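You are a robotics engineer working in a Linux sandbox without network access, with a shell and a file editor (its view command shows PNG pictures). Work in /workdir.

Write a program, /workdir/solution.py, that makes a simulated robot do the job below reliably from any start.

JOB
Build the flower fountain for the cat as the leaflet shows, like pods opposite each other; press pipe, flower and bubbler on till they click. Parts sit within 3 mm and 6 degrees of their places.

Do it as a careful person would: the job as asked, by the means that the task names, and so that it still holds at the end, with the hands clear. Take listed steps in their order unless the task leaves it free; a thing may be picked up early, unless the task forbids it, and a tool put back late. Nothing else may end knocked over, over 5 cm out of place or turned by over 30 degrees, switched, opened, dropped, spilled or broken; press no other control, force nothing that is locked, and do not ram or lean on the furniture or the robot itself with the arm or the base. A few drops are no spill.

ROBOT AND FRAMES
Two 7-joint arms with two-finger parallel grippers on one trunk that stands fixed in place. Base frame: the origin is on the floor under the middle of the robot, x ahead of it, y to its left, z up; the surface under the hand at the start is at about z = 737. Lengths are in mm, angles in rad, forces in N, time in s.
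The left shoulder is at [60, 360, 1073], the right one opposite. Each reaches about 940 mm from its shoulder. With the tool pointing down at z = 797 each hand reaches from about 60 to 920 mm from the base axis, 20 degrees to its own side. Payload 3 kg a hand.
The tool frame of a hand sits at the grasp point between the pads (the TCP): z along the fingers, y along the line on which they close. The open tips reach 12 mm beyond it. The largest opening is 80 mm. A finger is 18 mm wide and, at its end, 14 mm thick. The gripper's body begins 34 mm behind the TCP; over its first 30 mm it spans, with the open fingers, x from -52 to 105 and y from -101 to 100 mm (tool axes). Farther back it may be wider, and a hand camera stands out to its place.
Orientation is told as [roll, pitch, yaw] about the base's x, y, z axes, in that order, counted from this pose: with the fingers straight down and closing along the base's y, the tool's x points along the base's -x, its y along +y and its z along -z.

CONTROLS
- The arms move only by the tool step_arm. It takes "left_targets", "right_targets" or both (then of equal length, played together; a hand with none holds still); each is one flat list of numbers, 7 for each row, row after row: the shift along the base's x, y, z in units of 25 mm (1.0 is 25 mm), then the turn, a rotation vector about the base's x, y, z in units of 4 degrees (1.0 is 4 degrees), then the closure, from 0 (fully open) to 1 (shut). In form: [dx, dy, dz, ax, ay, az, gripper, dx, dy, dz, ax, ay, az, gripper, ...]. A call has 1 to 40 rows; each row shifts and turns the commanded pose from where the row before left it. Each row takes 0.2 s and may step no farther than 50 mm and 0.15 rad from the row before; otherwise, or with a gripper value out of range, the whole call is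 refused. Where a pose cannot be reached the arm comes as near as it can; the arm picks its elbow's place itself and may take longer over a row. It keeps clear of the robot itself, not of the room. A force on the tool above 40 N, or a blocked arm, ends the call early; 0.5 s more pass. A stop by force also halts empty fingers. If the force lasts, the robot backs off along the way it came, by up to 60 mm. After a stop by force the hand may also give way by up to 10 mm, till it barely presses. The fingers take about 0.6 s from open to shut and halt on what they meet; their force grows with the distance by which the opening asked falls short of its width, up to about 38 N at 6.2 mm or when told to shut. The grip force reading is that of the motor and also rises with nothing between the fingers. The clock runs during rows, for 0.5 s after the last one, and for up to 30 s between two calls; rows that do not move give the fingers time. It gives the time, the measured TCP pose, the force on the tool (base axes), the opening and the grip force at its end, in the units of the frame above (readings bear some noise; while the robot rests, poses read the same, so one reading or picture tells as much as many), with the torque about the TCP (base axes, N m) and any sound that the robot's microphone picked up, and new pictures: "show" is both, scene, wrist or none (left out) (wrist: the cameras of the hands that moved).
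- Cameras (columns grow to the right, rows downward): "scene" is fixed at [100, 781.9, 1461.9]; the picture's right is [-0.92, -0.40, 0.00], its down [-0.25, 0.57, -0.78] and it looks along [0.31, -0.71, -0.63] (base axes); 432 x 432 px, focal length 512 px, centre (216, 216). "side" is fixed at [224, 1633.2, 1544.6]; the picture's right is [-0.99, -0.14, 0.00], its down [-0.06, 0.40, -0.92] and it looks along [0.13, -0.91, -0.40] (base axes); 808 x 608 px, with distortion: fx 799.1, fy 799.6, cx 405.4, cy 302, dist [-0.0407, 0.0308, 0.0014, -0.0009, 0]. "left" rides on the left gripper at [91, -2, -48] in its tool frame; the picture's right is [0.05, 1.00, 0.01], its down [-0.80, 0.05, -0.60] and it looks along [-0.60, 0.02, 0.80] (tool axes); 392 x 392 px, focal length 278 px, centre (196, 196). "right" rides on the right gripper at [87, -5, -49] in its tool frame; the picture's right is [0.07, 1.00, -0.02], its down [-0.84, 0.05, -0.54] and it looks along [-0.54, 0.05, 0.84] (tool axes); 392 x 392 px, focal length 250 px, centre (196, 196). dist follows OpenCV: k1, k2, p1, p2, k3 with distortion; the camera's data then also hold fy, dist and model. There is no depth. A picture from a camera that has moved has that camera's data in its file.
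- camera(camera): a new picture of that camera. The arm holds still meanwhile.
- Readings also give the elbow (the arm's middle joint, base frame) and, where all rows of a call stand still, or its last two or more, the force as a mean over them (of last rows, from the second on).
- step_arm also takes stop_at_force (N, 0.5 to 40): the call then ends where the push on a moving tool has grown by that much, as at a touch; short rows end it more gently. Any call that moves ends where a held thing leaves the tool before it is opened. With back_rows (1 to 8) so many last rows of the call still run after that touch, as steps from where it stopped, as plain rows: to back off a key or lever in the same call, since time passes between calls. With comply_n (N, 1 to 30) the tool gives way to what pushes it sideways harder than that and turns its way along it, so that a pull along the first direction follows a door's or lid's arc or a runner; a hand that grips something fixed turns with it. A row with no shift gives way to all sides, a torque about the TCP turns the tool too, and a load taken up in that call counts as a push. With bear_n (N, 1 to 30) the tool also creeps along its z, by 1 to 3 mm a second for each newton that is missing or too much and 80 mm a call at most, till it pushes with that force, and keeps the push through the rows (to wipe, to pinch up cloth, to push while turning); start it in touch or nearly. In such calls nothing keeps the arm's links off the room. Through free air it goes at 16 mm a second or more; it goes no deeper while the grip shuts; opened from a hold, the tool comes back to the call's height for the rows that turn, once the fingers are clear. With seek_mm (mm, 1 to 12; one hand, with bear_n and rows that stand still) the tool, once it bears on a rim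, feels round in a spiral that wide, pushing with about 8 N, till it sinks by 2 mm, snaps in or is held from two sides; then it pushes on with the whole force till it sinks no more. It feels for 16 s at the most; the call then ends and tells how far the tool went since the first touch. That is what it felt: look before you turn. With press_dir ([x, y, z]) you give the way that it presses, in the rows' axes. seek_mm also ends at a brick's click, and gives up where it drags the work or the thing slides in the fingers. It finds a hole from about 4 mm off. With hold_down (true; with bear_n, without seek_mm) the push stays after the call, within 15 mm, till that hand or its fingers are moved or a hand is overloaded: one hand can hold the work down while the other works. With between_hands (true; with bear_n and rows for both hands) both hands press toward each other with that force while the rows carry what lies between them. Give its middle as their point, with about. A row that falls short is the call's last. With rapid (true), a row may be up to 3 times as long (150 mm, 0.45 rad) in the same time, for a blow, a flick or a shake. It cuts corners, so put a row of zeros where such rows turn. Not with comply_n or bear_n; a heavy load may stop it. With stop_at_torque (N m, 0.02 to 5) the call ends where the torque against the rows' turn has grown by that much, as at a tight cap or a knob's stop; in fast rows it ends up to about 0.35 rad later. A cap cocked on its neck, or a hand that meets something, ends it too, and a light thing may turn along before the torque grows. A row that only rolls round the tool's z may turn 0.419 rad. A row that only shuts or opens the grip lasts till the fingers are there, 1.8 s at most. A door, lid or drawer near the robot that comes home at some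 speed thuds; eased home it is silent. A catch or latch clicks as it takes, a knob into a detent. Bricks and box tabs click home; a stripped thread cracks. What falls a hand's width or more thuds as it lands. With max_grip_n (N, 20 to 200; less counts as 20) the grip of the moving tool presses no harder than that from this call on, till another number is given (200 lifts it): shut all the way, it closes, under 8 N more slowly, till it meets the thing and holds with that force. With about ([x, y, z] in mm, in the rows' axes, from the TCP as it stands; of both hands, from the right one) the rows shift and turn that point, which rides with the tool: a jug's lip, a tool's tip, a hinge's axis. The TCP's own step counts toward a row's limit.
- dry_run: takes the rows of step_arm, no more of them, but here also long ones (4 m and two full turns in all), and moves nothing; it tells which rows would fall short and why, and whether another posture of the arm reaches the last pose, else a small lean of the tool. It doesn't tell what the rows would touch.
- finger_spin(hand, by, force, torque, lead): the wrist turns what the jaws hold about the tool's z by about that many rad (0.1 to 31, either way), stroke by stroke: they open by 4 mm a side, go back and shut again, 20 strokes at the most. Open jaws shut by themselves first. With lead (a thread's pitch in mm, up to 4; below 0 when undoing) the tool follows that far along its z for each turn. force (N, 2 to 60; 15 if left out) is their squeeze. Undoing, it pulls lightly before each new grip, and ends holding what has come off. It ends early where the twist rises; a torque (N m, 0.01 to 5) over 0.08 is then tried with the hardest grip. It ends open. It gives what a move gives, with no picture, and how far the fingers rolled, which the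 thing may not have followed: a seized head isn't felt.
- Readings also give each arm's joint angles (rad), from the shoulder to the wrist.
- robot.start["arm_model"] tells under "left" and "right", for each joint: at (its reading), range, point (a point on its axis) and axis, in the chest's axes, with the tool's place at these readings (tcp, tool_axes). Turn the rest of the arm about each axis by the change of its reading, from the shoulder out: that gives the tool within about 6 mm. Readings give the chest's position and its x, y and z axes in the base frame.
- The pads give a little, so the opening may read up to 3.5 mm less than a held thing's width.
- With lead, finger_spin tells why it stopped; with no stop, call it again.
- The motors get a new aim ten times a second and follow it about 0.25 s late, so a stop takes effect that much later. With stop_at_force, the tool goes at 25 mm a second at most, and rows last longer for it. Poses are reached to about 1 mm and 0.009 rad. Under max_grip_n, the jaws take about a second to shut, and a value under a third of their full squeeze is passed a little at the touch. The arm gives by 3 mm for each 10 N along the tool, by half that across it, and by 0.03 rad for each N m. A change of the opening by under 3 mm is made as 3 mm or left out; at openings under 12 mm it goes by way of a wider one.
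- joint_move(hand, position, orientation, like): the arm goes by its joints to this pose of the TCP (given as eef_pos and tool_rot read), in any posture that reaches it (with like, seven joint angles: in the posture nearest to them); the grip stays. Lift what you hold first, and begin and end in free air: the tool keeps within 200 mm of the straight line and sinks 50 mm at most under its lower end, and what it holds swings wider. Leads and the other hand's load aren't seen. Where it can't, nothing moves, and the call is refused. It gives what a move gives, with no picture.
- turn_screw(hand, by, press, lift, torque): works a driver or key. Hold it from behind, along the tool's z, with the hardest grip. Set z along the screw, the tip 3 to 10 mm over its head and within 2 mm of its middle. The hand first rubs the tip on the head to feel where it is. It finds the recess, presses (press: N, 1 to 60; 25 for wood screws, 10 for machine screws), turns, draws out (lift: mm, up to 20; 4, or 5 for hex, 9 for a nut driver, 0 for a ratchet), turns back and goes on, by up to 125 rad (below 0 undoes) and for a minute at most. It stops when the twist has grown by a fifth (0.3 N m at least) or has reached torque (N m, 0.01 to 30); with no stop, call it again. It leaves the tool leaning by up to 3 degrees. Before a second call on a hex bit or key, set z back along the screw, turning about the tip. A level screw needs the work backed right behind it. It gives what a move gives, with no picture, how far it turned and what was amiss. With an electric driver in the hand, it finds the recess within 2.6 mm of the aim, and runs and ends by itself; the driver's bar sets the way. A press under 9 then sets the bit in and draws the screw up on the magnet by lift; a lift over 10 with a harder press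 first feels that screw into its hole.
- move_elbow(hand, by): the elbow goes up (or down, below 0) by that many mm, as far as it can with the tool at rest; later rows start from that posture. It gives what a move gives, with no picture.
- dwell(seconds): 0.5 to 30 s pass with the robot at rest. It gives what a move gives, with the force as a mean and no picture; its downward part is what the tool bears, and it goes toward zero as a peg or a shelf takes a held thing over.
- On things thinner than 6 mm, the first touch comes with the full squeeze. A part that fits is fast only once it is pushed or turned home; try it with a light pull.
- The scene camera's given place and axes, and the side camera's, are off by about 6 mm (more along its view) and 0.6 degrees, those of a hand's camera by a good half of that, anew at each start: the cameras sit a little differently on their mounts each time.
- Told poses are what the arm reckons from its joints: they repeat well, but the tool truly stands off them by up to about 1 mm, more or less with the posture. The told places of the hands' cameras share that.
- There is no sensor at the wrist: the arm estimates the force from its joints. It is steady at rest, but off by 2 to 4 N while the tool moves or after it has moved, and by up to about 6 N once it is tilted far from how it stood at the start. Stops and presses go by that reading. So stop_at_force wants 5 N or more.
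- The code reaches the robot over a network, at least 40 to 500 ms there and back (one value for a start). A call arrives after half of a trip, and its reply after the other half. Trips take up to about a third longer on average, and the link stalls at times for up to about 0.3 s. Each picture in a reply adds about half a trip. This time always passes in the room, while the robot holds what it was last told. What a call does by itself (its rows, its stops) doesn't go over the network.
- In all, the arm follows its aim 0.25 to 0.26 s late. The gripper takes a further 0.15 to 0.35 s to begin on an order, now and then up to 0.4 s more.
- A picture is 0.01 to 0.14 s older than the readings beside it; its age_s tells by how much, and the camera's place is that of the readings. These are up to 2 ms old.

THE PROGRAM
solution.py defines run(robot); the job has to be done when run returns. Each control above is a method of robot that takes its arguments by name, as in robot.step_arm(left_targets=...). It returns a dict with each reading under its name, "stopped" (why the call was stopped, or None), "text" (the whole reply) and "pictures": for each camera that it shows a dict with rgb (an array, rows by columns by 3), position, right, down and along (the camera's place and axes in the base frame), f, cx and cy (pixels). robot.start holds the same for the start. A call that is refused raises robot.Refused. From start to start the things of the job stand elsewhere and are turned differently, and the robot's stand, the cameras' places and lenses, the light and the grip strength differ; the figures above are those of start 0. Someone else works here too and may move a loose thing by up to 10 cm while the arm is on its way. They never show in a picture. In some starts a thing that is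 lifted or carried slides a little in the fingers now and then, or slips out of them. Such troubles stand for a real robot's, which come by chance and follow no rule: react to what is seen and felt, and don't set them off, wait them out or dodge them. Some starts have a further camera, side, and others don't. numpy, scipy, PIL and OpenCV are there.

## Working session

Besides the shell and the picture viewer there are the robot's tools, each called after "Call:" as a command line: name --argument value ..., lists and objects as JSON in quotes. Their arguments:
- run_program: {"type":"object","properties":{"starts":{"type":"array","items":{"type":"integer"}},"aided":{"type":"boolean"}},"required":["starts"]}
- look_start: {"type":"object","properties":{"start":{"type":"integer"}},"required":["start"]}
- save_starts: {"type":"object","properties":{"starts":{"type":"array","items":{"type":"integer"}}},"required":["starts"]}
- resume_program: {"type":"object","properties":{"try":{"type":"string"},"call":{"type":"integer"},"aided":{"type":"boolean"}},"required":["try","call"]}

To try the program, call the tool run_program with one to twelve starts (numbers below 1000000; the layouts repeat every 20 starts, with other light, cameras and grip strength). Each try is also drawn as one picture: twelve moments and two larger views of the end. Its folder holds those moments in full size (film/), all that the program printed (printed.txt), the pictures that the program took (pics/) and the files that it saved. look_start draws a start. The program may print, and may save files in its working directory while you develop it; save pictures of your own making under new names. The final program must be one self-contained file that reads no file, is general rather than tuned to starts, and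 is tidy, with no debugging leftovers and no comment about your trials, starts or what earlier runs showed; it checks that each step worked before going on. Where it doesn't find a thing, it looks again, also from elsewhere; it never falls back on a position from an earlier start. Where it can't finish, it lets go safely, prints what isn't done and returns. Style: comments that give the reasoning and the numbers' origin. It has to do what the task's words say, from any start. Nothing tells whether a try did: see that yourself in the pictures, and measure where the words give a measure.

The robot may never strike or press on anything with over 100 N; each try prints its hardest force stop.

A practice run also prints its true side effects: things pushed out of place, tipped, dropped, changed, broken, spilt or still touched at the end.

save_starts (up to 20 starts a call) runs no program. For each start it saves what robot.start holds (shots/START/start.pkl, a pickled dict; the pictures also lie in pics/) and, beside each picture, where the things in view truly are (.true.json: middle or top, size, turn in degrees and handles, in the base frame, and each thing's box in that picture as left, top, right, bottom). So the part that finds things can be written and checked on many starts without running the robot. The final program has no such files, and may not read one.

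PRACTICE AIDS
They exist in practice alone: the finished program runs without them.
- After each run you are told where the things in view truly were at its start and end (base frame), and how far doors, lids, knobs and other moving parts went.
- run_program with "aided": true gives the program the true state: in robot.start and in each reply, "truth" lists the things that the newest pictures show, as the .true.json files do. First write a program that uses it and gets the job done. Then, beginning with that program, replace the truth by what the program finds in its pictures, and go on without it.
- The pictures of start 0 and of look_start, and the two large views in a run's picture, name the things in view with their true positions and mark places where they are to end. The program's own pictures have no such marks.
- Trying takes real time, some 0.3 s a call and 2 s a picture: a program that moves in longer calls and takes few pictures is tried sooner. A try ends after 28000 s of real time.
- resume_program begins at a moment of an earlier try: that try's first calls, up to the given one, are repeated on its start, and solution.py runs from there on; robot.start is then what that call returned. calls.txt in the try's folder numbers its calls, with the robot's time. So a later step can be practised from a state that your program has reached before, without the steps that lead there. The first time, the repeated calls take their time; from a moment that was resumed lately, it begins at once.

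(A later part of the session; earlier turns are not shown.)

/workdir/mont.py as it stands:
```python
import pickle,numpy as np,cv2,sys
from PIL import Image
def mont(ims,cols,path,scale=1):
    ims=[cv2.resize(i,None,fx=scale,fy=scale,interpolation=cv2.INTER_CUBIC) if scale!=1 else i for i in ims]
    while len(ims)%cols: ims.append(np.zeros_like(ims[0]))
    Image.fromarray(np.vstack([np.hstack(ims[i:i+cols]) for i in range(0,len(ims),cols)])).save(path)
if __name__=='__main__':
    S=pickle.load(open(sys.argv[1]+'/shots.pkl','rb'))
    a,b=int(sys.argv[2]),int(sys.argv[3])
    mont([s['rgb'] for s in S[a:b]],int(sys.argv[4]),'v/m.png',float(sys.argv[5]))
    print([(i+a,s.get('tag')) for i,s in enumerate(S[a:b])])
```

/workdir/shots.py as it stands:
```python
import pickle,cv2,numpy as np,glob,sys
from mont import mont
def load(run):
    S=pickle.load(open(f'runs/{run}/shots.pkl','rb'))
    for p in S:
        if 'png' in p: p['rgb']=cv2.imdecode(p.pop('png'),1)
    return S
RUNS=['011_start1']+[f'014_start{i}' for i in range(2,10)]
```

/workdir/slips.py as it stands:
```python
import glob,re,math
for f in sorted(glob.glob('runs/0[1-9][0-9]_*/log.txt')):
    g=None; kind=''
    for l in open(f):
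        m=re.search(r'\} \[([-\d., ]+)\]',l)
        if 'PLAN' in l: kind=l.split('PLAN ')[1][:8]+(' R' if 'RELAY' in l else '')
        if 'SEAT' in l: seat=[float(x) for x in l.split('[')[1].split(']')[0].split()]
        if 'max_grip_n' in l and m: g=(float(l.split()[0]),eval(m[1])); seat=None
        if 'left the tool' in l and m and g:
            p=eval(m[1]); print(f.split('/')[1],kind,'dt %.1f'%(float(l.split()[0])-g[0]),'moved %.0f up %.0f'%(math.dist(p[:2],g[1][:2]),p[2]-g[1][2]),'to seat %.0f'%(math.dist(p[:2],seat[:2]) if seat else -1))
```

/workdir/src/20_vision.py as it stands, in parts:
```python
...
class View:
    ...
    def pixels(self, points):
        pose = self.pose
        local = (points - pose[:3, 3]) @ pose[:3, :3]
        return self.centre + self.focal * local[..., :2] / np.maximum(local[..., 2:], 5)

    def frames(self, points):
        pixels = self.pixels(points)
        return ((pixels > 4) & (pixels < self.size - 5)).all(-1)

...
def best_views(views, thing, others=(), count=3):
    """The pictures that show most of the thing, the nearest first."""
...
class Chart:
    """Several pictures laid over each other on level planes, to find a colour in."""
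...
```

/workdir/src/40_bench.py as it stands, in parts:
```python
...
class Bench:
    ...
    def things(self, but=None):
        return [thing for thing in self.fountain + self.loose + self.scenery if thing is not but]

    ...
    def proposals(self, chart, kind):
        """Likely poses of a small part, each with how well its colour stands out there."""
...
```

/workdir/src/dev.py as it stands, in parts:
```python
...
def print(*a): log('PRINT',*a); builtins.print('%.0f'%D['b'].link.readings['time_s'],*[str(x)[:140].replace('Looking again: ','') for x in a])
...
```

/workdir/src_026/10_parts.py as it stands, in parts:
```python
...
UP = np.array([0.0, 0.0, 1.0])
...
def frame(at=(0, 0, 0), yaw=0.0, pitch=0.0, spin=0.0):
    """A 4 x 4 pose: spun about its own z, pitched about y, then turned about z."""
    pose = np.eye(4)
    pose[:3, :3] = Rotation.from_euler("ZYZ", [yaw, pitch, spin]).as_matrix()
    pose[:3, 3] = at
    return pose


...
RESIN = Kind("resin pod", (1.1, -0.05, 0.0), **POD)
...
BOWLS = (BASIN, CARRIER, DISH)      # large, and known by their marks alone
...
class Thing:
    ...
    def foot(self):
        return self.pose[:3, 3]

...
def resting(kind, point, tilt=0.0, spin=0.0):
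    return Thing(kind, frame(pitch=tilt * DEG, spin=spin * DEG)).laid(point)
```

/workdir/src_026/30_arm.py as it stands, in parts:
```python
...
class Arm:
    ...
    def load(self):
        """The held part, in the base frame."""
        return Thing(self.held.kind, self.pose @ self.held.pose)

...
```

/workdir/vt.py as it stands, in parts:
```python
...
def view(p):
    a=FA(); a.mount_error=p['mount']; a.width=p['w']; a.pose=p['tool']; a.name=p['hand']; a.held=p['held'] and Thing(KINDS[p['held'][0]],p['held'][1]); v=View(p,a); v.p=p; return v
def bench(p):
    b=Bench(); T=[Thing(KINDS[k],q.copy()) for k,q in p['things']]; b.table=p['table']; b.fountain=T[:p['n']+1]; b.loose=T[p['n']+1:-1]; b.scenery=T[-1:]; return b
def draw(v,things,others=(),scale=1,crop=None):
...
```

```bash
cd /workdir && cat lg.sh; grep -E "PLAN|PRINT|SUP examine" runs/029_start175/log.txt | awk '$1>780' | cut -c1-170; echo; grep -E -A14 "STOCK" runs/029_start177/log.txt | head -16 | cut -c1-150; cat t_stock.py; cat vt.py
```

```text
#!/bin/bash
# lg.sh RUN t0 t1
awk -v a=$2 -v b=$3 '$1>=a && $1<=b' runs/$1/log.txt | grep -v -E "^ *[0-9.]+      [a-z]|sight_f| shot |STOCK|DRY" | grep -v -E "\{\} .*\[.stops so far[^,]*, the hardest at [0-9]* N.\]$" | uniq | sed -E "s/ +/ /g; s/'stop_at_force': 7/feel/; s/F \[[^]]*\]//; s/the commanded pose.*//" | cut -c1-170
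 797.5 PRINT Looking again: the bubbler slipped out of the fingers.
 849.0     SUP examine 0.75 bubbler at [ 543.1 -266.6  770.2] yaw 180 tilt 180
 849.0 PLAN bubbler left cost 20.4 RELAY [ 543.1 -266.6  770.2] [-45. -20.]
 923.5     SUP examine 0.77 bubbler at [501.5  -1.  770. ] yaw 180 tilt 180
 923.5 PLAN bubbler left cost 20.5 RELAY [501.5  -1.  770. ] [-105.  -20.]
 969.1 PRINT Looking again: the bubbler slipped out of the fingers.
1018.6     SUP examine 0.78 bubbler err [0.2 0.2 0.3] dyaw -0.0 tilt 180/180
1018.6 PLAN bubbler right cost 20.0 RELAY [501.2   2.2 770.9] [105. -20.]
1084.0     SUP examine 0.77 bubbler err [-0.1 -0.3 -0.2] dyaw 0.0 tilt 180/180
1084.0 PLAN bubbler right cost 20.5 RELAY [500.9   0.7 770.4] [120. -20.]
1141.3     SUP examine 0.75 bubbler err [-0.  -0.2 -0.5] dyaw 0.0 tilt 180/180
1141.3 PLAN bubbler left cost 20.5 RELAY [501.   -0.2 770.1] [-120.  -20.]
1215.0     SUP examine 0.74 bubbler at [500.6   0.9 770.2] yaw 180 tilt 180
1215.0 PLAN bubbler right cost 20.5 RELAY [500.6   0.9 770.2] [135. -20.]
1276.7     SUP examine 0.68 bubbler at [500.3   0.7 769.5] yaw 180 tilt 180
1276.7 PLAN bubbler left cost 22.0 RELAY [500.3   0.7 769.5] [-135.  -20.]
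1352.0     SUP examine 0.75 bubbler at [501.5   0.5 770.2] yaw 180 tilt 180
1352.0 PLAN bubbler right cost 20.5 RELAY [501.5   0.5 770.2] [150. -20.]
1412.9     SUP examine 0.73 bubbler err [ 0.4  0.4 -0.4] dyaw -0.0 tilt 180/180
1412.9 PLAN bubbler left cost 20.5 RELAY [501.4  -0.6 770.2] [-150.  -20.]
1487.5     SUP examine 0.77 bubbler at [501.5   0.2 770. ] yaw 180 tilt 180
1487.5 PLAN bubbler right cost 20.5 RELAY [501.5   0.2 770. ] [165. -20.]
1553.7     SUP examine 0.76 bubbler err [ 0.1  0.2 -0.2] dyaw -0.0 tilt 180/180
1553.7 PLAN bubbler left cost 20.5 RELAY [503.1   3.2 770.4] [-165.  -20.]
1628.8     SUP examine 0.77 bubbler err [-0.1  0.4 -0.4] dyaw 0.0 tilt 180/180
1628.8 PLAN bubbler left cost 20.5 RELAY [500.9  -0.6 770.2] [180. -20.]
1702.9     SUP examine 0.76 bubbler err [-0.2 -0.5 -0.7] dyaw 0.0 tilt 180/180
1702.9 PLAN bubbler right cost 22.0 RELAY [503.8   4.5 769.9] [-15. -20.]
1758.5     SUP examine 0.74 bubbler err [ 0.5 -0.4 -0.3] dyaw -0.0 tilt 180/180
1770.8 PRINT Not built in: bubbler

 209.7 STOCK table 749.9 [array([-0.1, -0.2,  1.1]), array([-4.3, -0.4, -0.7])]
 209.7      basin err [ 0.2  0.1 -0.1] dyaw -0.1 tilt 0/0
 209.7      filter carrier err [-0.3 -0.4 -0. ] dyaw 0.0 tilt 0/0
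 209.7      drinking dish err [ 0.6 -0.2 -0.3] dyaw 0.3 tilt 0/0
 209.7      foam block err [-0.2 -0.1 -0. ] dyaw -0.1 tilt 0/0
 209.7      foam block err [-0.4  0.5 -0. ] dyaw 0.4 tilt 0/0
 209.7      leaf collar err [0.6 0.2 0.4] dyaw 0.4 tilt 0/0
 209.7      flower err [-0.7  0.5 -0.1] dyaw 0.2 tilt 0/0
 209.7      charcoal pod err [-0.3 -0.5 -0.1] dyaw 0.0 tilt 0/0
 209.7      charcoal pod err [-0.1 -0.5 -0.1] dyaw -0.0 tilt 0/0
 209.7      pump err [-0.2  0.1 -0.1] dyaw -0.2 tilt 0/0
 209.7      bubbler err [-1.1  0.3 -0.5] dyaw -0.0 tilt 0/0
 209.7      resin pod err [-0.  -0.2 -0.1] dyaw 0.0 tilt 0/0
 209.7      pipe err [ 0.3 -0.5 -0.4] dyaw -0.0 tilt 0/0
 209.7 PLAN pump left cost 0.0  [438.8  29.1 749.9] [-58.2  -0. ]
--
"""replay the surveys that follow a DROP"""
from vt import *
for r in [d.split('/')[1] for pre in sys.argv[1:] for d in sorted(glob.glob(f'runs/{pre}*'))]:
    S=load(r)
    L=[l for l in open(f'runs/{r}/log.txt') if ' DROP ' in l and 'PRINT' not in l]
    for l in (L if len(sys.argv[1])<4 else L[-1:]):
        t=float(l.split()[0]); kind=KINDS[l.split('DROP ')[1].split(' [')[0]]; pos=np.array(l.split('[')[1].split(']')[0].split(),float)
        P=[p for p in S if p['t']>t and p['tag']=='survey'][:8]
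        V=[view(p) for p in P]; b=bench(P[0]); T=[w for p in P for w in p['truth']]; b.note_upset(Thing(kind,frame(pos))); b.extent=1
        t0=time.time(); b.find_bowls(V); b.find_small_parts(V)
        E=[min([math.dist(w['centre'],x.middle) for w in T if NAMES.get(w['name']) is kind] or [0]) for x in b.loose if x.kind is kind]
        if len(sys.argv[1])>3 or len(b.loose)<len(b.steps_left) or max(E)>10: print(r,t,kind.name,len(b.loose),len(b.steps_left),'%.0fs'%(time.time()-t0),[terr(x,T) for x in b.loose if x.kind is kind],{(*w['centre'],w['tilt']) for w in T if NAMES.get(w['name']) is kind and w['tilt']>3},flush=True)
        else: print('.',end='',flush=True)
"""offline harness: replays stored shots of dev runs"""
import time,sys,pickle,glob
exec(''.join(open(f).read() for f in sorted(glob.glob('src/[0-9]0_*.py'))))
from shots import load,RUNS
from mont import mont
np.set_printoptions(precision=1,suppress=True,linewidth=200)
NAMES={'fountain pump':PUMP,'pump foam block':FOAM,'riser pipe':PIPE,'filter carrier':CARRIER,'charcoal pod':CHARCOAL,'resin pod':RESIN,'drinking dish':DISH,'leaf collar':COLLAR,'flower spout':FLOWER,'spout bubbler':BUBBLER,'fountain basin':BASIN,'fountain leaflet':LEAFLET}
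KINDS={k.name:k for k in NAMES.values()}
def terr(t,T):
    C=[w for w in T if w['name'] in NAMES and NAMES[w['name']].name==t.kind.name]
    if not C: return f'{t.kind.name} at {t.foot} yaw {t.yaw/DEG:.0f} tilt {t.tilt/DEG:.0f}'
    w=min(C,key=lambda w:math.dist(w['centre'],t.middle)); c=np.array(w['centre'])-2.4*heading(w['yaw']*DEG)*(t.kind is COLLAR)
    return f"{t.kind.name[:8]} err {t.middle-c} dyaw {wrapped(t.yaw-w['yaw']*DEG,TURN/(t.kind.symmetry or 9999))/DEG:.1f} tilt {t.tilt/DEG:.0f}/{w['tilt']}"
class FA: pass
def view(p):
    a=FA(); a.mount_error=p['mount']; a.width=p['w']; a.pose=p['tool']; a.name=p['hand']; a.held=p['held'] and Thing(KINDS[p['held'][0]],p['held'][1]); v=View(p,a); v.p=p; return v
def bench(p):
    b=Bench(); T=[Thing(KINDS[k],q.copy()) for k,q in p['things']]; b.table=p['table']; b.fountain=T[:p['n']+1]; b.loose=T[p['n']+1:-1]; b.scenery=T[-1:]; return b
def draw(v,things,others=(),scale=1,crop=None):
    im=cv2.resize(v.p['rgb'],None,fx=scale,fy=scale,interpolation=cv2.INTER_CUBIC)
    for t in things:
        m=Match(v,t,[o for o in others if o is not t],1.5)
        for q,o,g in zip(v.pixels(moved(t.pose,m.points)),m.offsets,m.grades):
            cv2.circle(im,tuple(((q+.5)*scale-.5).round().astype(int)),1,(0,255,0) if g/(1+(o/1.3)**4)>.5 else (255,0,0),-1)
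    if crop:
        c=(v.pixels(things[0].middle)+.5)*scale; im=cv2.getRectSubPix(im,(crop,crop),tuple(map(float,c.round())))
    return im
```

```bash
cd /workdir && ./lg.sh 029_start175 760 1090; cat t_rel.py
```

```text
 761.2 left {feel} [735.7, 88.7, 892.0]  w 53.9 ['touch']
 762.5 left {'bear_n': 20} [736.1, 88.4, 890.7]  w 53.9 ['heard: snap']
 763.9 left {'bear_n': 2} [734.9, 88.7, 890.9]  w 53.9 
 766.6 PLAN bubbler right cost 1.3 [ 508.2 -336.2 748.8] [ 90. -15.]
 779.2 SUP sighted 0.96 drinking dish err [-0.1 0.3 -0.6] dyaw -0.4 tilt 0/0
 783.7 SUP sighted 0.92 bubbler err [0.5 0.6 0. ] dyaw -0.0 tilt 0/0
 786.9 SUP pick_up 0.81 bubbler err [ 0.6 0.7 -0.9] dyaw -0.0 tilt 0/0
 792.5 right {feel} [508.9, -337.4, 773.5]  w 35.0 
 793.9 right {'max_grip_n': 200} [509.0, -337.3, 773.5]  w 19.2 
 795.0 SEAT [735.4 88.8 884.8] home z 909.8
 797.5 right {} [605.4, -241.6, 822.8]  w 0.0 ['stopped in row 8 (right hand): the held thing left the tool; 
 797.5 PRINT Looking again: the bubbler slipped out of the fingers.
 812.8 ELBOW left [0.34, -0.379, 0.206, 2.457, 0.11, 1.257, 0.087] [15.0, 358.0, 1396.0] 
 849.0 SUP examine 0.75 bubbler at [ 543.1 -266.6 770.2] yaw 180 tilt 180
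 849.0 PLAN bubbler left cost 20.4 RELAY [ 543.1 -266.6 770.2] [-45. -20.]
 871.1 SUP sighted 0.88 bubbler at [ 543. -266.2 770.4] yaw 180 tilt 180
 876.1 SUP pick_up 0.74 bubbler at [ 543.1 -266.2 770.5] yaw 180 tilt 180
 882.0 left {feel} [543.2, -265.1, 766.6]  w 28.0 
 883.4 left {'max_grip_n': 200} [543.0, -265.1, 766.6]  w 19.6 
 902.3 left {feel} [513.8, -0.9, 766.9]  w 19.6 ['touch']
 923.5 SUP examine 0.77 bubbler at [501.5 -1. 770. ] yaw 180 tilt 180
 923.5 PLAN bubbler left cost 20.5 RELAY [501.5 -1. 770. ] [-105. -20.]
 943.5 SUP sighted 0.85 bubbler at [501.4 -0.7 770.5] yaw 180 tilt 180
 948.1 ELBOW left [0.251, 0.553, 0.396, 2.199, 0.407, 0.335, -1.628] [276.0, 271.9, 1302.1] 
 948.1 SUP pick_up 0.78 bubbler at [501.4 -0.7 770.4] yaw 180 tilt 180
 952.0 left {feel} [501.4, 0.6, 765.9]  w 28.0 
 953.2 left {'max_grip_n': 200} [501.5, 0.6, 765.9]  w 19.6 
 969.1 left {} [513.0, -1.2, 815.5]  w 0.0 ['stopped in row 18 (left hand): the held thing left the tool; 
 969.1 PRINT Looking again: the bubbler slipped out of the fingers.
1018.6 ELBOW left [0.956, 0.398, -0.253, 2.159, 0.173, 0.602, 1.395] [190.1, 212.0, 1333.0] 
1018.6 SUP examine 0.78 bubbler err [0.2 0.2 0.3] dyaw -0.0 tilt 180/180
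1018.6 PLAN bubbler right cost 20.0 RELAY [501.2 2.2 770.9] [105. -20.]
1039.3 SUP sighted 0.82 bubbler err [ 0.3 -0.1 0.6] dyaw -0.0 tilt 180/180
1043.6 ELBOW right [0.209, 0.564, 0.435, 2.199, 0.337, 0.326, -1.576] [279.9, -278.0, 1299.9] 
1043.6 SUP pick_up 0.79 bubbler err [ 0.3 0. -0.3] dyaw -0.0 tilt 180/180
1046.7 right {feel} [502.0, 0.7, 766.3]  w 27.6 
1048.1 right {'max_grip_n': 200} [502.0, 0.6, 766.3]  w 19.6 
1069.5 right {feel} [513.8, 0.8, 766.5]  w 19.6 ['touch']
1076.2 ELBOW right [0.923, 0.41, -0.232, 2.119, 0.162, 0.632, 1.408] [195.8, -211.9, 1331.1] 
1084.0 SUP examine 0.77 bubbler err [-0.1 -0.3 -0.2] dyaw 0.0 tilt 180/180
1084.0 PLAN bubbler right cost 20.5 RELAY [500.9 0.7 770.4] [120. -20.]
"""python t_rel.py RUN:t ... : plan relays from the state after the examine before t"""
from vt import *
class R: pass
Arm.reaches=lambda s,x:True
for a in sys.argv[1:]:
    r,t=a.split(':'); A=load(r); S=[p for p in A if p['tag']=='examine' and p['t']<float(t)+1.5][-3:]
    V=[view(p) for p in S]; b=bench(S[0]); part=[x for x in b.loose if x.kind is b.steps_left[0]][0]
    part.pose=tumbled(V,part,b.things(part)).pose
    ro=R(); ro.start=pickle.load(open('shots/0/start.pkl','rb')); s=Builder(ro); s.bench=b
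    b.extent=cv2.convexHull(np.float32([q[:2,3] for k,q in [p for p in A if p['tag']=='try_step'][0]['things']]))
    for n in range(5):
        t0=time.time()
        try: p=s.choose([t for t in b.loose if t.kind is part.kind])
        except Setback as e: print(r,e); break
        a=p.arm; k=p.part.kind; pick=stance_for(p.hold,p.part.pose)
        print(r[-3:],k.name,'tilt %.0f'%(p.part.tilt/DEG),p.part.middle,a.name,'cost %.1f'%p.cost,pick[3:]/DEG,'along %.0f'%moved(np.linalg.inv(p.part.pose),pick[:3])[2],'%.0fs'%(time.time()-t0),end=' ')
        if p.turn is not None: print('SEAT'); break
        a.held=Thing(k,squared(k,p.hold)[0]); b.loose.remove(p.part); a.link.readings[a.name+'_width']=p.opening-9
        W=ways_to_set_down(b,a)
        if not W: print('NO WAY'); break
        print('->',len(W),W[0][0][:3],W[0][0][3:]/DEG,'%.0fs'%(time.time()-t0)); b.loose.append(W[0][1])
```

```bash
cd /workdir && grep -hE "SUP examine.*bubbler|PLAN bubbler|PRINT.*bubbler|DROP.*bubbler" runs/02[0-5]*/log.txt -H | sed -E 's/runs\///; s/\/log.txt//; s/ +/ /g; s/bubbler//; s/err \[[^]]*\] dyaw [-0-9.]+//; s/Looking again://' | grep -v "PLAN .*cost [0-9.]* \[" | cut -c1-100 | head -120
```

```text
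020_start112:1716.0 PRINT Not built in: pipe, filter carrier, charcoal pod, resin pod, charcoal pod,
020_start113:1549.3 DROP  [472.5 105.4 49.8] fountain [603.5 115. ]
020_start113:1549.3 PRINT  DROP  z50.
020_start113:1605.9 SUP examine 0.92  at [389.8 141.6 748.8] yaw -113 tilt 88
020_start113:1605.9 PLAN  right cost 0.9 RELAY [389.8 141.6 748.8] [59.2 0. ]
020_start113:1668.2 SUP examine 0.86  at [485. -48.4 749.4] yaw -173 tilt 89
020_start113:1668.2 PLAN  left cost 0.2 RELAY [485. -48.4 749.4] [0.4 0. ]
020_start113:1732.0 SUP examine 0.84  at [479.8 -49.1 749.1] yaw -166 tilt 89
020_start113:1732.0 PLAN  right cost 0.4 RELAY [479.8 -49.1 749.1] [179.3 0. ]
020_start113:1791.4 SUP examine 0.83  at [479.1 -70.4 749.4] yaw 5 tilt 90
020_start113:1791.4 PLAN  left cost 0.1 RELAY [479.1 -70.4 749.4] [ 0.9 -0. ]
020_start113:1858.7 SUP examine 0.84  at [480.3 -70.2 749.5] yaw 178 tilt 89
020_start113:1858.7 PLAN  right cost 0.3 RELAY [480.3 -70.2 749.5] [ 0.6 -0. ]
020_start113:1904.5 SUP examine 0.83  at [480.6 -70.1 749. ] yaw 30 tilt 88
020_start113:1904.5 PLAN  right cost 0.5 RELAY [480.6 -70.1 749. ] [-178.8 0. ]
020_start113:1958.9 SUP examine 0.84  at [479.6 -48.3 749.3] yaw -179 tilt 89
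020_start113:1958.9 PLAN  left cost 0.1 RELAY [479.6 -48.3 749.3] [-0.3 -0. ]
020_start113:2022.0 SUP examine 0.86  at [480.3 -48.9 749.1] yaw -176 tilt 90
020_start113:2022.0 PLAN  right cost 1.3 RELAY [480.3 -48.9 749.1] [-0.3 20. ]
020_start113:2070.3 SUP examine 0.83  at [480.4 -48.7 749.3] yaw -161 tilt 88
020_start113:2070.3 PLAN  left cost 1.0 RELAY [480.4 -48.7 749.3] [-0.1 20. ]
020_start113:2131.7 SUP examine 0.85  at [484.2 -49.6 749.5] yaw -4 tilt 89
020_start113:2138.9 PRINT Not built in: 
020_start114:1535.2 PRINT Not built in: flower, 
020_start117:2332.3 DROP  [508.7 125.8 50.4] fountain [628.1 25.6]
020_start117:2332.3 PRINT  DROP  z50.
020_start117:2388.2 SUP examine 0.87  at [516.9 22.2 752. ] yaw 101 tilt 61
020_start117:2388.2 PLAN  right cost 8.5 RELAY [516.9 22.2 752. ] [164.5 48.3]
020_start117:2452.6 SUP examine 0.87  at [417.3 5. 757. ] yaw 165 tilt 91
020_start117:2452.6 PLAN  left cost 6.2 RELAY [417.3 5. 757. ] [-99.1 48. ]
020_start117:2501.5 SUP examine 0.92  at [422.5 31.3 746.8] yaw -0 tilt 0
020_start118:1487.5 PRINT Not built in: flower, 
020_start119:1627.9 PRINT Not built in: drinking dish, leaf collar, flower, 
020_start120:1492.3 PRINT Not built in: charcoal pod, resin pod, drinking dish, leaf collar, flower,
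021_start144:1327.7 DROP  [544.3 119.9 49.7] fountain [ 703.9 -121.4]
021_start144:1327.7 PRINT  DROP  z50.
021_start144:1375.6 SUP examine 0.81  at [475.9 184. 733.9] yaw -1 tilt 0
021_start144:1429.9 PRINT  the  does not click.
021_start144:1468.0 SUP examine 0.83  at [480.5 -0.7 734.2] yaw -1 tilt 0
021_start144:1520.6 SUP examine 0.82  at [480.5 -0.6 734.2] yaw -2 tilt 0
021_start144:1572.8 PRINT  the  does not click.
021_start144:1605.7 SUP examine 0.84   tilt 0/180
021_start144:1655.5 SUP examine 0.83   tilt 0/180
021_start144:1707.9 PRINT  the  does not click.
021_start144:1744.9 SUP examine 0.85   tilt 0/180
021_start144:1796.7 SUP examine 0.84   tilt 0/180
021_start144:1848.5 PRINT  the  does not click.
021_start144:1881.9 SUP examine 0.85  at [479.1 1.7 733.8] yaw 2 tilt 0
021_start144:1932.3 SUP examine 0.85  at [479.1 1.7 734. ] yaw 0 tilt 0
021_start144:1983.0 PRINT  the  does not click.
021_start144:1991.6 PRINT Not built in: 
021_start146:1780.0 PRINT Not built in: pipe, filter carrier, charcoal pod, resin pod, charcoal pod,
021_start147:2252.8 PRINT Not built in: resin pod, drinking dish, leaf collar, flower, 
021_start148:1478.2 PRINT Not built in: leaf collar, flower, 
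021_start149:2278.0 PRINT Not built in: pipe, filter carrier, charcoal pod, resin pod, charcoal pod,
023_start144:1316.2 PRINT Not built in: pipe, filter carrier, charcoal pod, resin pod, charcoal pod,
023_start148:1200.6 DROP  [603.1 -28.2 50.4] fountain [729.3 68.6]
023_start148:1200.6 PRINT  DROP  z50.
023_start148:1256.6 SUP examine 0.80  at [613.2 2.2 765.3] yaw 180 tilt 180
023_start148:1256.6 PLAN  right cost 20.6 RELAY [613.2 2.2 765.3] [ 15. -20.]
023_start148:1327.2 SUP examine 0.80  at [510.1 23.6 765.3] yaw 180 tilt 180
023_start148:1327.2 PLAN  right cost 20.5 RELAY [510.1 23.6 765.3] [105. -20.]
023_start148:1392.2 SUP examine 0.81   tilt 180/180
023_start148:1392.2 PLAN  left cost 20.5 RELAY [503.3 32.6 765.2] [-105. -20.]
023_start148:1447.1 SUP examine 0.82   tilt 180/180
023_start148:1447.1 PLAN  right cost 20.5 RELAY [503.2 30.5 765.2] [-15. -20.]
023_start148:1516.1 SUP examine 0.80   tilt 180/180
023_start148:1516.1 PLAN  left cost 20.5 RELAY [502.8 31.3 765.4] [-120. -20.]
023_start148:1569.5 SUP examine 0.79   tilt 180/180
023_start148:1569.5 PLAN  right cost 20.5 RELAY [501.3 30.5 765.2] [120. -20.]
023_start148:1634.8 SUP examine 0.83   tilt 126/129
023_start148:1634.8 PLAN  left cost 11.8 RELAY [519.8 29.8 762.4] [ -5.5 -20. ]
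023_start148:1687.0 SUP examine 0.82   tilt 89/90
023_start148:1687.0 PLAN  right cost 4.7 RELAY [522.2 32.9 754.5] [ -0.3 -20. ]
023_start148:1752.7 SUP examine 0.91   tilt 56/58
023_start149:1568.6 DROP  [ 565. -126.5 103. ] fountain [ 688.6 -100.8]
023_start149:1568.6 PRINT  DROP  z103.
023_start149:1629.6 SUP examine 0.79   tilt 135/127
023_start149:1629.6 PLAN  left cost 35.6 RELAY [ 593.4 -142.3 752. ] [-154.1 35. ]
023_start149:1659.6 PRINT  the  is not where it was.
023_start149:1732.7 SUP examine 0.76   tilt 135/127
023_start149:1732.7 PLAN  left cost 35.6 RELAY [ 593.3 -142.4 752. ] [-153.8 35. ]
023_start149:1762.2 PRINT  the  is not where it was.
023_start149:1830.2 SUP examine 0.79   tilt 135/127
023_start149:1830.2 PLAN  left cost 38.3 RELAY [ 593.4 -142.3 752.5] [-154. 48.]
023_start149:1925.6 SUP examine 0.79   tilt 180/180
023_start149:1925.6 PLAN  right cost 20.0 RELAY [473. -39.6 754.1] [120. -20.]
023_start149:1983.3 SUP examine 0.79  at [472. -29.5 754. ] yaw 180 tilt 180
023_start149:1983.3 PLAN  right cost 20.0 RELAY [472. -29.5 754. ] [135. -20.]
023_start149:2039.5 SUP examine 0.76   tilt 180/180
023_start149:2039.5 PLAN  left cost 20.0 RELAY [470.8 -30. 753.8] [-120. -20.]
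023_start149:2117.1 SUP examine 0.77   tilt 180/180
023_start149:2117.1 PLAN  right cost 20.0 RELAY [470.2 -29.4 753.8] [-165. -20.]
023_start149:2183.1 SUP examine 0.78   tilt 180/180
023_start149:2183.1 PLAN  left cost 20.0 RELAY [473.5 -25.9 753.8] [-135. -20.]
023_start149:2262.8 SUP examine 0.81   tilt 133/129
023_start149:2262.8 PLAN  left cost 11.9 RELAY [485.3 -38.5 752. ] [-95.3 -20. ]
023_start149:2341.3 SUP examine 0.87   tilt 88/90
023_start149:2350.0 PRINT Not built in: 
023_start160:1499.8 DROP  [452.5 432.5 49.7] fountain [536.4 -99.9]
023_start160:1499.8 PRINT  DROP  z50.
023_start160:1561.2 SUP examine 0.73   tilt 0/57
023_start160:1644.4 PRINT  the  does not click.
023_start160:1681.8 SUP examine 0.92   tilt 57/57
023_start160:1750.6 SUP examine 0.78   tilt 0/57
023_start160:1842.2 SUP examine 0.74   tilt 0/57
023_start160:1915.3 PRINT  the  does not click.
023_start160:1961.2 SUP examine 0.89   tilt 89/90
023_start160:2028.8 SUP examine 0.89   tilt 86/90
023_start160:2028.8 PLAN  right cost 7.6 RELAY [460.7 92.6 757.5] [ -0.6 -20. ]
023_start160:2151.1 SUP examine 0.87   tilt 87/90
023_start160:2151.1 PLAN  left cost 12.5 RELAY [449.9 86.6 757.8] [-66.4 20. ]
023_start160:2210.4 SUP examine 0.92   tilt 88/90
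023_start160:2210.4 PLAN  left cost 7.9 RELAY [451.9 90.4 757.8] [ 29.6 -20. ]
023_start160:2266.2 SUP examine 0.93   tilt 88/90
023_start160:2266.2 PLAN  left cost 8.7 RELAY [449. 88. 757.9] [ 32.2 -20. ]
023_start160:2321.8 SUP examine 0.92   tilt 88/90
023_start160:2321.8 PLAN  right cost 10.1 RELAY [449.1 87.8 757.9] [34.5 -0. ]
023_start160:2400.6 SUP examine 0.90   tilt 88/90
023_start160:2400.6 PLAN  right cost 7.9 RELAY [461.3 89.6 757.8] [ -0.4 -20. ]
```

```bash
cd /workdir && grep -hE "SUP examine.*bubbler|PLAN bubbler|PRINT.*the bubbler" runs/025*/log.txt runs/0{17,19,22}*/log.txt -H | sed -E 's/runs\///; s/\/log.txt//; s/ +/ /g; s/bubbler//; s/err \[[^]]*\] dyaw [-0-9.]+//; s/at \[[^]]*\] yaw [-0-9.]+//; s/RELAY \[[^]]*\]/RELAY/; s/Looking again://' | grep -v "PLAN .*cost [0-9.]* \[" | cut -c1-100 | head -70; python t_rel.py 029_start175:849 029_start175:1084
```

```text
025_start160:1278.8 SUP examine 0.89   tilt 90/90
025_start160:1278.8 PLAN  left cost 7.9 RELAY [ 56.7 -20. ]
025_start160:1352.7 SUP examine 0.93   tilt 57/58
025_start162:1054.1 SUP examine 0.67   tilt 127/90
025_start162:1054.1 PLAN  left cost 27.8 RELAY [-116.3 48. ]
025_start162:1124.7 SUP examine 0.83   tilt 90/90
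025_start162:1124.7 PLAN  right cost 5.9 RELAY [-109. -20.]
025_start162:1195.2 SUP examine 0.81   tilt 57/58
025_start166: 991.4 SUP examine 0.88   tilt 90/90
025_start166: 991.4 PLAN  right cost 5.7 RELAY [-26.3 -20. ]
025_start166:1055.2 SUP examine 0.83   tilt 90/90
025_start166:1055.2 PLAN  left cost 4.3 RELAY [-149.2 -20. ]
025_start166:1127.1 SUP examine 0.87   tilt 57/58
025_start167:1228.3 SUP examine 0.93   tilt 57/57
025_start168:1392.9 SUP examine 0.78   tilt 90/90
025_start168:1392.9 PLAN  right cost 12.8 RELAY [-63.2 48. ]
025_start168:1425.9 PRINT  the  slipped out of the fingers.
025_start168:1476.6 SUP examine 0.77   tilt 180/180
025_start168:1476.6 PLAN  right cost 30.3 RELAY [165. 48.]
025_start168:1546.1 SUP examine 0.82   tilt 90/90
025_start168:1546.1 PLAN  left cost 5.8 RELAY [-60.8 -20. ]
025_start168:1582.7 PRINT  the  slipped out of the fingers.
025_start168:1633.7 SUP examine 0.76   tilt 180/180
025_start168:1633.7 PLAN  right cost 21.9 RELAY [ 90. -20.]
025_start168:1675.0 PRINT  the  slipped out of the fingers.
025_start169: 911.4 SUP examine 0.78   tilt 90/90
025_start169: 911.4 PLAN  left cost 4.2 RELAY [-98.2 -20. ]
025_start169: 982.2 SUP examine 0.76   tilt 90/90
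025_start169: 982.2 PLAN  right cost 5.4 RELAY [-119.7 -20. ]
025_start169:1047.4 SUP examine 0.85   tilt 90/90
025_start169:1047.4 PLAN  left cost 6.1 RELAY [-91.2 48. ]
025_start169:1119.2 SUP examine 0.84   tilt 90/90
025_start169:1119.2 PLAN  right cost 5.2 RELAY [ 87.9 -20. ]
025_start169:1184.2 SUP examine 0.84   tilt 57/58
025_start170:1041.8 SUP examine 0.84   tilt 90/90
025_start170:1041.8 PLAN  right cost 4.8 RELAY [145.9 -20. ]
025_start170:1105.7 SUP examine 0.89   tilt 57/58
025_start171:1197.0 SUP examine 0.80   tilt 180/180
025_start171:1197.0 PLAN  right cost 19.9 RELAY [ 45. -20.]
025_start171:1273.7 SUP examine 0.83   tilt 127/129
025_start171:1273.7 PLAN  right cost 11.2 RELAY [143.9 -20. ]
025_start171:1350.5 SUP examine 0.89   tilt 90/90
025_start171:1350.5 PLAN  left cost 5.6 RELAY [ -0.4 -20. ]
025_start171:1423.6 SUP examine 0.85   tilt 57/58
017_start106: 929.2 PRINT  the  slipped out of the fingers.
017_start106: 990.2 SUP examine 0.89   tilt 90/90
017_start106: 990.2 SUP examine 0.89   tilt 90/90
017_start106: 990.2 SUP examine 0.89   tilt 90/90
017_start106: 990.2 PLAN  right cost 3.7 RELAY [-7.1 45. ]
017_start106:1021.5 PLAN  left cost 4.1 RELAY [-0.1 30. ]
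175 bubbler tilt 180 [ 543.1 -266.6  759.6] left cost 20.4 [-45. -20.] along 4 2s -> 6049 [513.6   0.  766. ] [ 0. 24.] 11s
175 bubbler tilt 127 [510.    0.  760.7] left cost 11.5 [ -0. -20.] along 9 2s -> 4619 [510.8   0.  765.3] [0. 6.] 11s
175 bubbler tilt 90 [510.    0.  759.3] left cost 5.1 [ -0. -20.] along 12 2s -> 6026 [512.    0.  765.6] [ 0. 12.] 10s
175 bubbler tilt 57 [510.    0.  759.3] left cost 3.3 [ -0. -12.] along 26 0s SEAT
175 bubbler tilt 180 [500.9   0.7 759.8] right cost 20.5 [105. -20.] along 4 2s -> 6648 [513.6   0.  766. ] [ 0. 24.] 12s
175 bubbler tilt 127 [510.    0.  760.7] left cost 11.5 [ -0. -20.] along 9 2s -> 4622 [510.8   0.  765.3] [0. 6.] 11s
175 bubbler tilt 90 [510.    0.  759.3] left cost 5.1 [ -0. -20.] along 12 2s -> 6027 [511.    1.7 765.6] [60. 12.] 10s
175 bubbler tilt 57 [510.    0.  759.3] left cost 1.1 [-120.   42.] along 25 0s SEAT
```

```bash
cd /workdir && grep -hE "SUP examine.*(flower|collar)|PLAN (flower|leaf)|PRINT.*the (flower|leaf)" runs/02[1-9]*/log.txt runs/0{17,19}*/log.txt -H | sed -E 's/runs\///; s/\/log.txt//; s/ +/ /g; s/err \[[^]]*\] dyaw [-0-9.]+//; s/at \[[^]]*\] yaw [-0-9.]+//; s/RELAY \[[^]]*\]/RELAY/; s/Looking again://' | grep -v "PLAN .*cost [0-9.]* \[" | cut -c1-100 | uniq | head -40; cat x_drop.py; python slips.py | tail -30
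```

```text
021_start142:1415.9 SUP examine 0.88 leaf collar  tilt 0/0
021_start143:1692.6 SUP examine 0.82 leaf collar  tilt 0/0
021_start143:1856.3 SUP examine 0.82 flower  tilt 0/0
021_start144:1241.0 SUP examine 0.88 flower  tilt 0/0
021_start145:1737.2 SUP examine 0.87 flower  tilt 179
021_start145:1737.2 PLAN flower left cost 20.4 RELAY [ 3.3 -20. ]
021_start145:1798.0 PRINT  the flower slipped out of the fingers.
021_start145:1860.6 SUP examine 0.86 flower  tilt 180/180
021_start145:1860.6 PLAN flower right cost 20.4 RELAY [-12.3 -20. ]
021_start145:1942.6 SUP examine 0.74 flower  tilt 99/99
021_start145:1942.6 PLAN flower right cost 5.9 RELAY [120.4 -20. ]
021_start145:2045.5 SUP examine 0.84 flower  tilt 0/0
021_start148:1389.5 SUP examine 0.87 leaf collar  tilt 0/0
023_start148: 916.2 SUP examine 0.88 leaf collar  tilt 0/0
023_start148:1101.6 SUP examine 0.83 flower  tilt 0/0
023_start149:1261.2 SUP examine 0.88 leaf collar  tilt 0/0
023_start149:1463.7 SUP examine 0.87 flower  tilt 0/0
023_start160:1309.9 SUP examine 0.88 leaf collar  tilt 0/0
023_start161:1482.9 SUP examine 0.90 leaf collar  tilt 0/0
023_start163: 809.7 SUP examine 0.87 leaf collar  tilt 0/0
023_start165:1038.5 SUP examine 0.83 leaf collar  tilt 180
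023_start165:1038.5 PLAN leaf collar right cost 20.3 RELAY [-17.7 -20. ]
023_start165:1136.2 SUP examine 0.29 leaf collar  tilt 180/180
023_start165:1136.2 PRINT  the leaf collar has rolled off.
023_start165:1216.7 SUP examine 0.83 leaf collar  tilt 180/180
023_start165:1216.7 PLAN leaf collar right cost 19.9 RELAY [ 16.8 -20. ]
023_start165:1313.7 SUP examine 0.55 leaf collar  tilt 1/180
023_start165:1396.5 PRINT  the leaf collar does not sit right.
023_start165:1453.3 SUP examine 0.86 leaf collar  tilt 180/180
023_start165:1453.3 PLAN leaf collar left cost 19.9 RELAY [-15.3 -20. ]
023_start165:1546.5 SUP examine 0.80 leaf collar  tilt 179/180
023_start165:1546.5 PLAN leaf collar left cost 20.2 RELAY [-110.5 -20. ]
023_start165:1622.7 SUP examine 0.32 leaf collar  tilt 159/180
023_start165:1622.7 PRINT  the leaf collar has rolled off.
023_start165:1704.3 SUP examine 0.78 leaf collar  tilt 180/180
023_start165:1704.3 PLAN leaf collar right cost 19.9 RELAY [ 87.7 -20. ]
023_start165:1800.3 SUP examine 0.62 leaf collar  tilt 6
023_start165:1883.0 PRINT  the leaf collar does not sit right.
023_start165:1939.3 SUP examine 0.89 leaf collar  tilt 180/180
023_start165:1939.3 PLAN leaf collar left cost 19.9 RELAY [-41.3 -20. ]
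import random
DROP={}; _go=Arm.go; PDROP=1.0; ONLY=(PIPE,BUBBLER)
def go(self,stops,step_mm=45.0):
    b=D['b']; n=len(b.bench.fountain)
    if self.held and step_mm==28 and sys._getframe(2).f_code.co_name=='insert' and n not in DROP:
        rng=random.Random(str(b.link.robot.start['pictures']['left']['f'])+str(n)+str(b.link.robot.start['left_eef_pos'])); DROP[n]=1
        if rng.random()<PDROP and (not ONLY or self.held.kind in ONLY):
            stances=[self.stance]
            for stop in stops: stances+=self.path(stances[-1],stop,step_mm,0.14)+[stop]
            d=np.cumsum([math.dist(a[:3],c[:3]) for a,c in zip(stances,stances[1:])]); k=int(np.searchsorted(d,rng.uniform(0.02,0.97)*min(d[-1],260)))
            rows=self.rows(stances[1:k+3][:40]); key=f'{self.name}_targets'; T=self.targets(rows[:-3])[key]
            self.opening=self.width+14; T+=self.targets(rows[-3:])[key]
            self.link.call('step_arm',**{key:T}); self.link.call('step_arm',**self.targets([[0]*6]*2)); part,self.held=self.load,None
            log('DROP',part.kind.name,part.foot-UP*b.bench.table,'fountain',b.bench.fountain[0].foot[:2])
            raise Setback(f'DROP {part.kind.name[:8]} z{part.foot[2]-b.bench.table:.0f}',upset=part)
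    return _go(self,stops,step_mm)
Arm.go=go
_press=Arm.press
def press(self,force,**o):
    c=self.link.clicks
    for f in ((22,24,26,28,30) if force==30 else (force,)):
        if self.link.clicks==c: _press(self,f,**o)
Arm.press=press
017_start104 resin po dt 4.9 moved 198 up 50 to seat 234
017_start106 bubbler  dt 3.9 moved 111 up 49 to seat 253
018_start118 foam blo R dt 4.7 moved 1 up 50 to seat -1
018_start118 foam blo R dt 4.1 moved 0 up 50 to seat -1
019_start133 filter c dt 1.5 moved 1 up 25 to seat -1
019_start136 pump lef dt 4.3 moved 166 up 50 to seat 281
019_start136 pipe rig dt 4.1 moved 122 up 42 to seat 213
020_start118 drinking dt 3.7 moved 140 up 50 to seat 249
021_start145 flower l R dt 11.3 moved 20 up 50 to seat -1
022_start156 drinking dt 2.4 moved 33 up 52 to seat 257
022_start158 filter c dt 2.8 moved 18 up 50 to seat 196
023_start148 drinking dt 2.0 moved 1 up 29 to seat 421
023_start160 drinking dt 4.1 moved 91 up 51 to seat 272
025_start160 filter c dt 3.4 moved 12 up 51 to seat 302
025_start168 foam blo dt 3.5 moved 115 up 50 to seat 144
025_start168 bubbler  R dt 14.3 moved 123 up 56 to seat -1
025_start168 bubbler  R dt 16.2 moved 27 up 22 to seat -1
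025_start168 bubbler  R dt 12.0 moved 114 up 50 to seat -1
029_start173 pump lef dt 2.3 moved 13 up 51 to seat 186
029_start175 bubbler  dt 3.6 moved 136 up 49 to seat 355
029_start175 bubbler  R dt 15.9 moved 12 up 50 to seat -1
029_start176 charcoal dt 4.6 moved 217 up 50 to seat 261
```

```bash
cd /workdir && cat > a.py <<'EOF'
from vt import *
S=load('029_start177'); P=[p for p in S if p['tag']=='survey'][:16]; V=[view(p) for p in P]
b=bench([p for p in S if p['tag']=='try_step'][0])
t=Thing(RESIN,frame((322,418,b.table)))
b.loose=[x for x in b.loose if x.kind in BOWLS]; large=b.things()
for n in (8,16):
    c=Chart(V[:n],b.table,large)
    i,j=np.round((t.foot[:2]-[c.XS[0],c.YS[0]])/c.CELL).astype(int)
    print('top',c.top[j,i],[(p.foot[:2],round(k,2)) for p,k in c.proposals(resting(RESIN,UP*b.table),[],7)])
    print([ (v.p['hand'],v.pixels(t.middle)) for v in V[:n] if v.frames(t.middle)],len(best_views(V[:n],t,large,2)))
ims=[draw(v,[t]) for v in V if v.p['hand']=='left']
cv2.imwrite('/tmp/a.png',np.vstack([np.hstack(ims[:4]),np.hstack(ims[4:8])])[...,::-1])
EOF
python a.py
```

```text
top 1 [(array([ 505. , -397.5]), 0.45), (array([502.5, 310. ]), 0.31), (array([ 482.5, -210. ]), 0.3), (array([297.5, 182.5]), 0.29), (array([255. , 177.5]), 0.25), (array([ 627.5, -345. ]), 0.24), (array([ 502.5, -670. ]), 0.22)]
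[('left', array([167.1, 135.2])), ('left', array([351.4, 123.5]))] 2
top 1 [(array([ 505. , -397.5]), 0.44), (array([502.5, 312.5]), 0.33), (array([ 482.5, -210. ]), 0.29), (array([ 875. , -627.5]), 0.28), (array([ 627.5, -345. ]), 0.22), (array([352.5, 257.5]), 0.21), (array([ 422.5, -347.5]), 0.19)]
[('left', array([167.1, 135.2])), ('left', array([351.4, 123.5])), ('left', array([93.9, 97.5])), ('left', array([336.8,  40.6]))] 2
```

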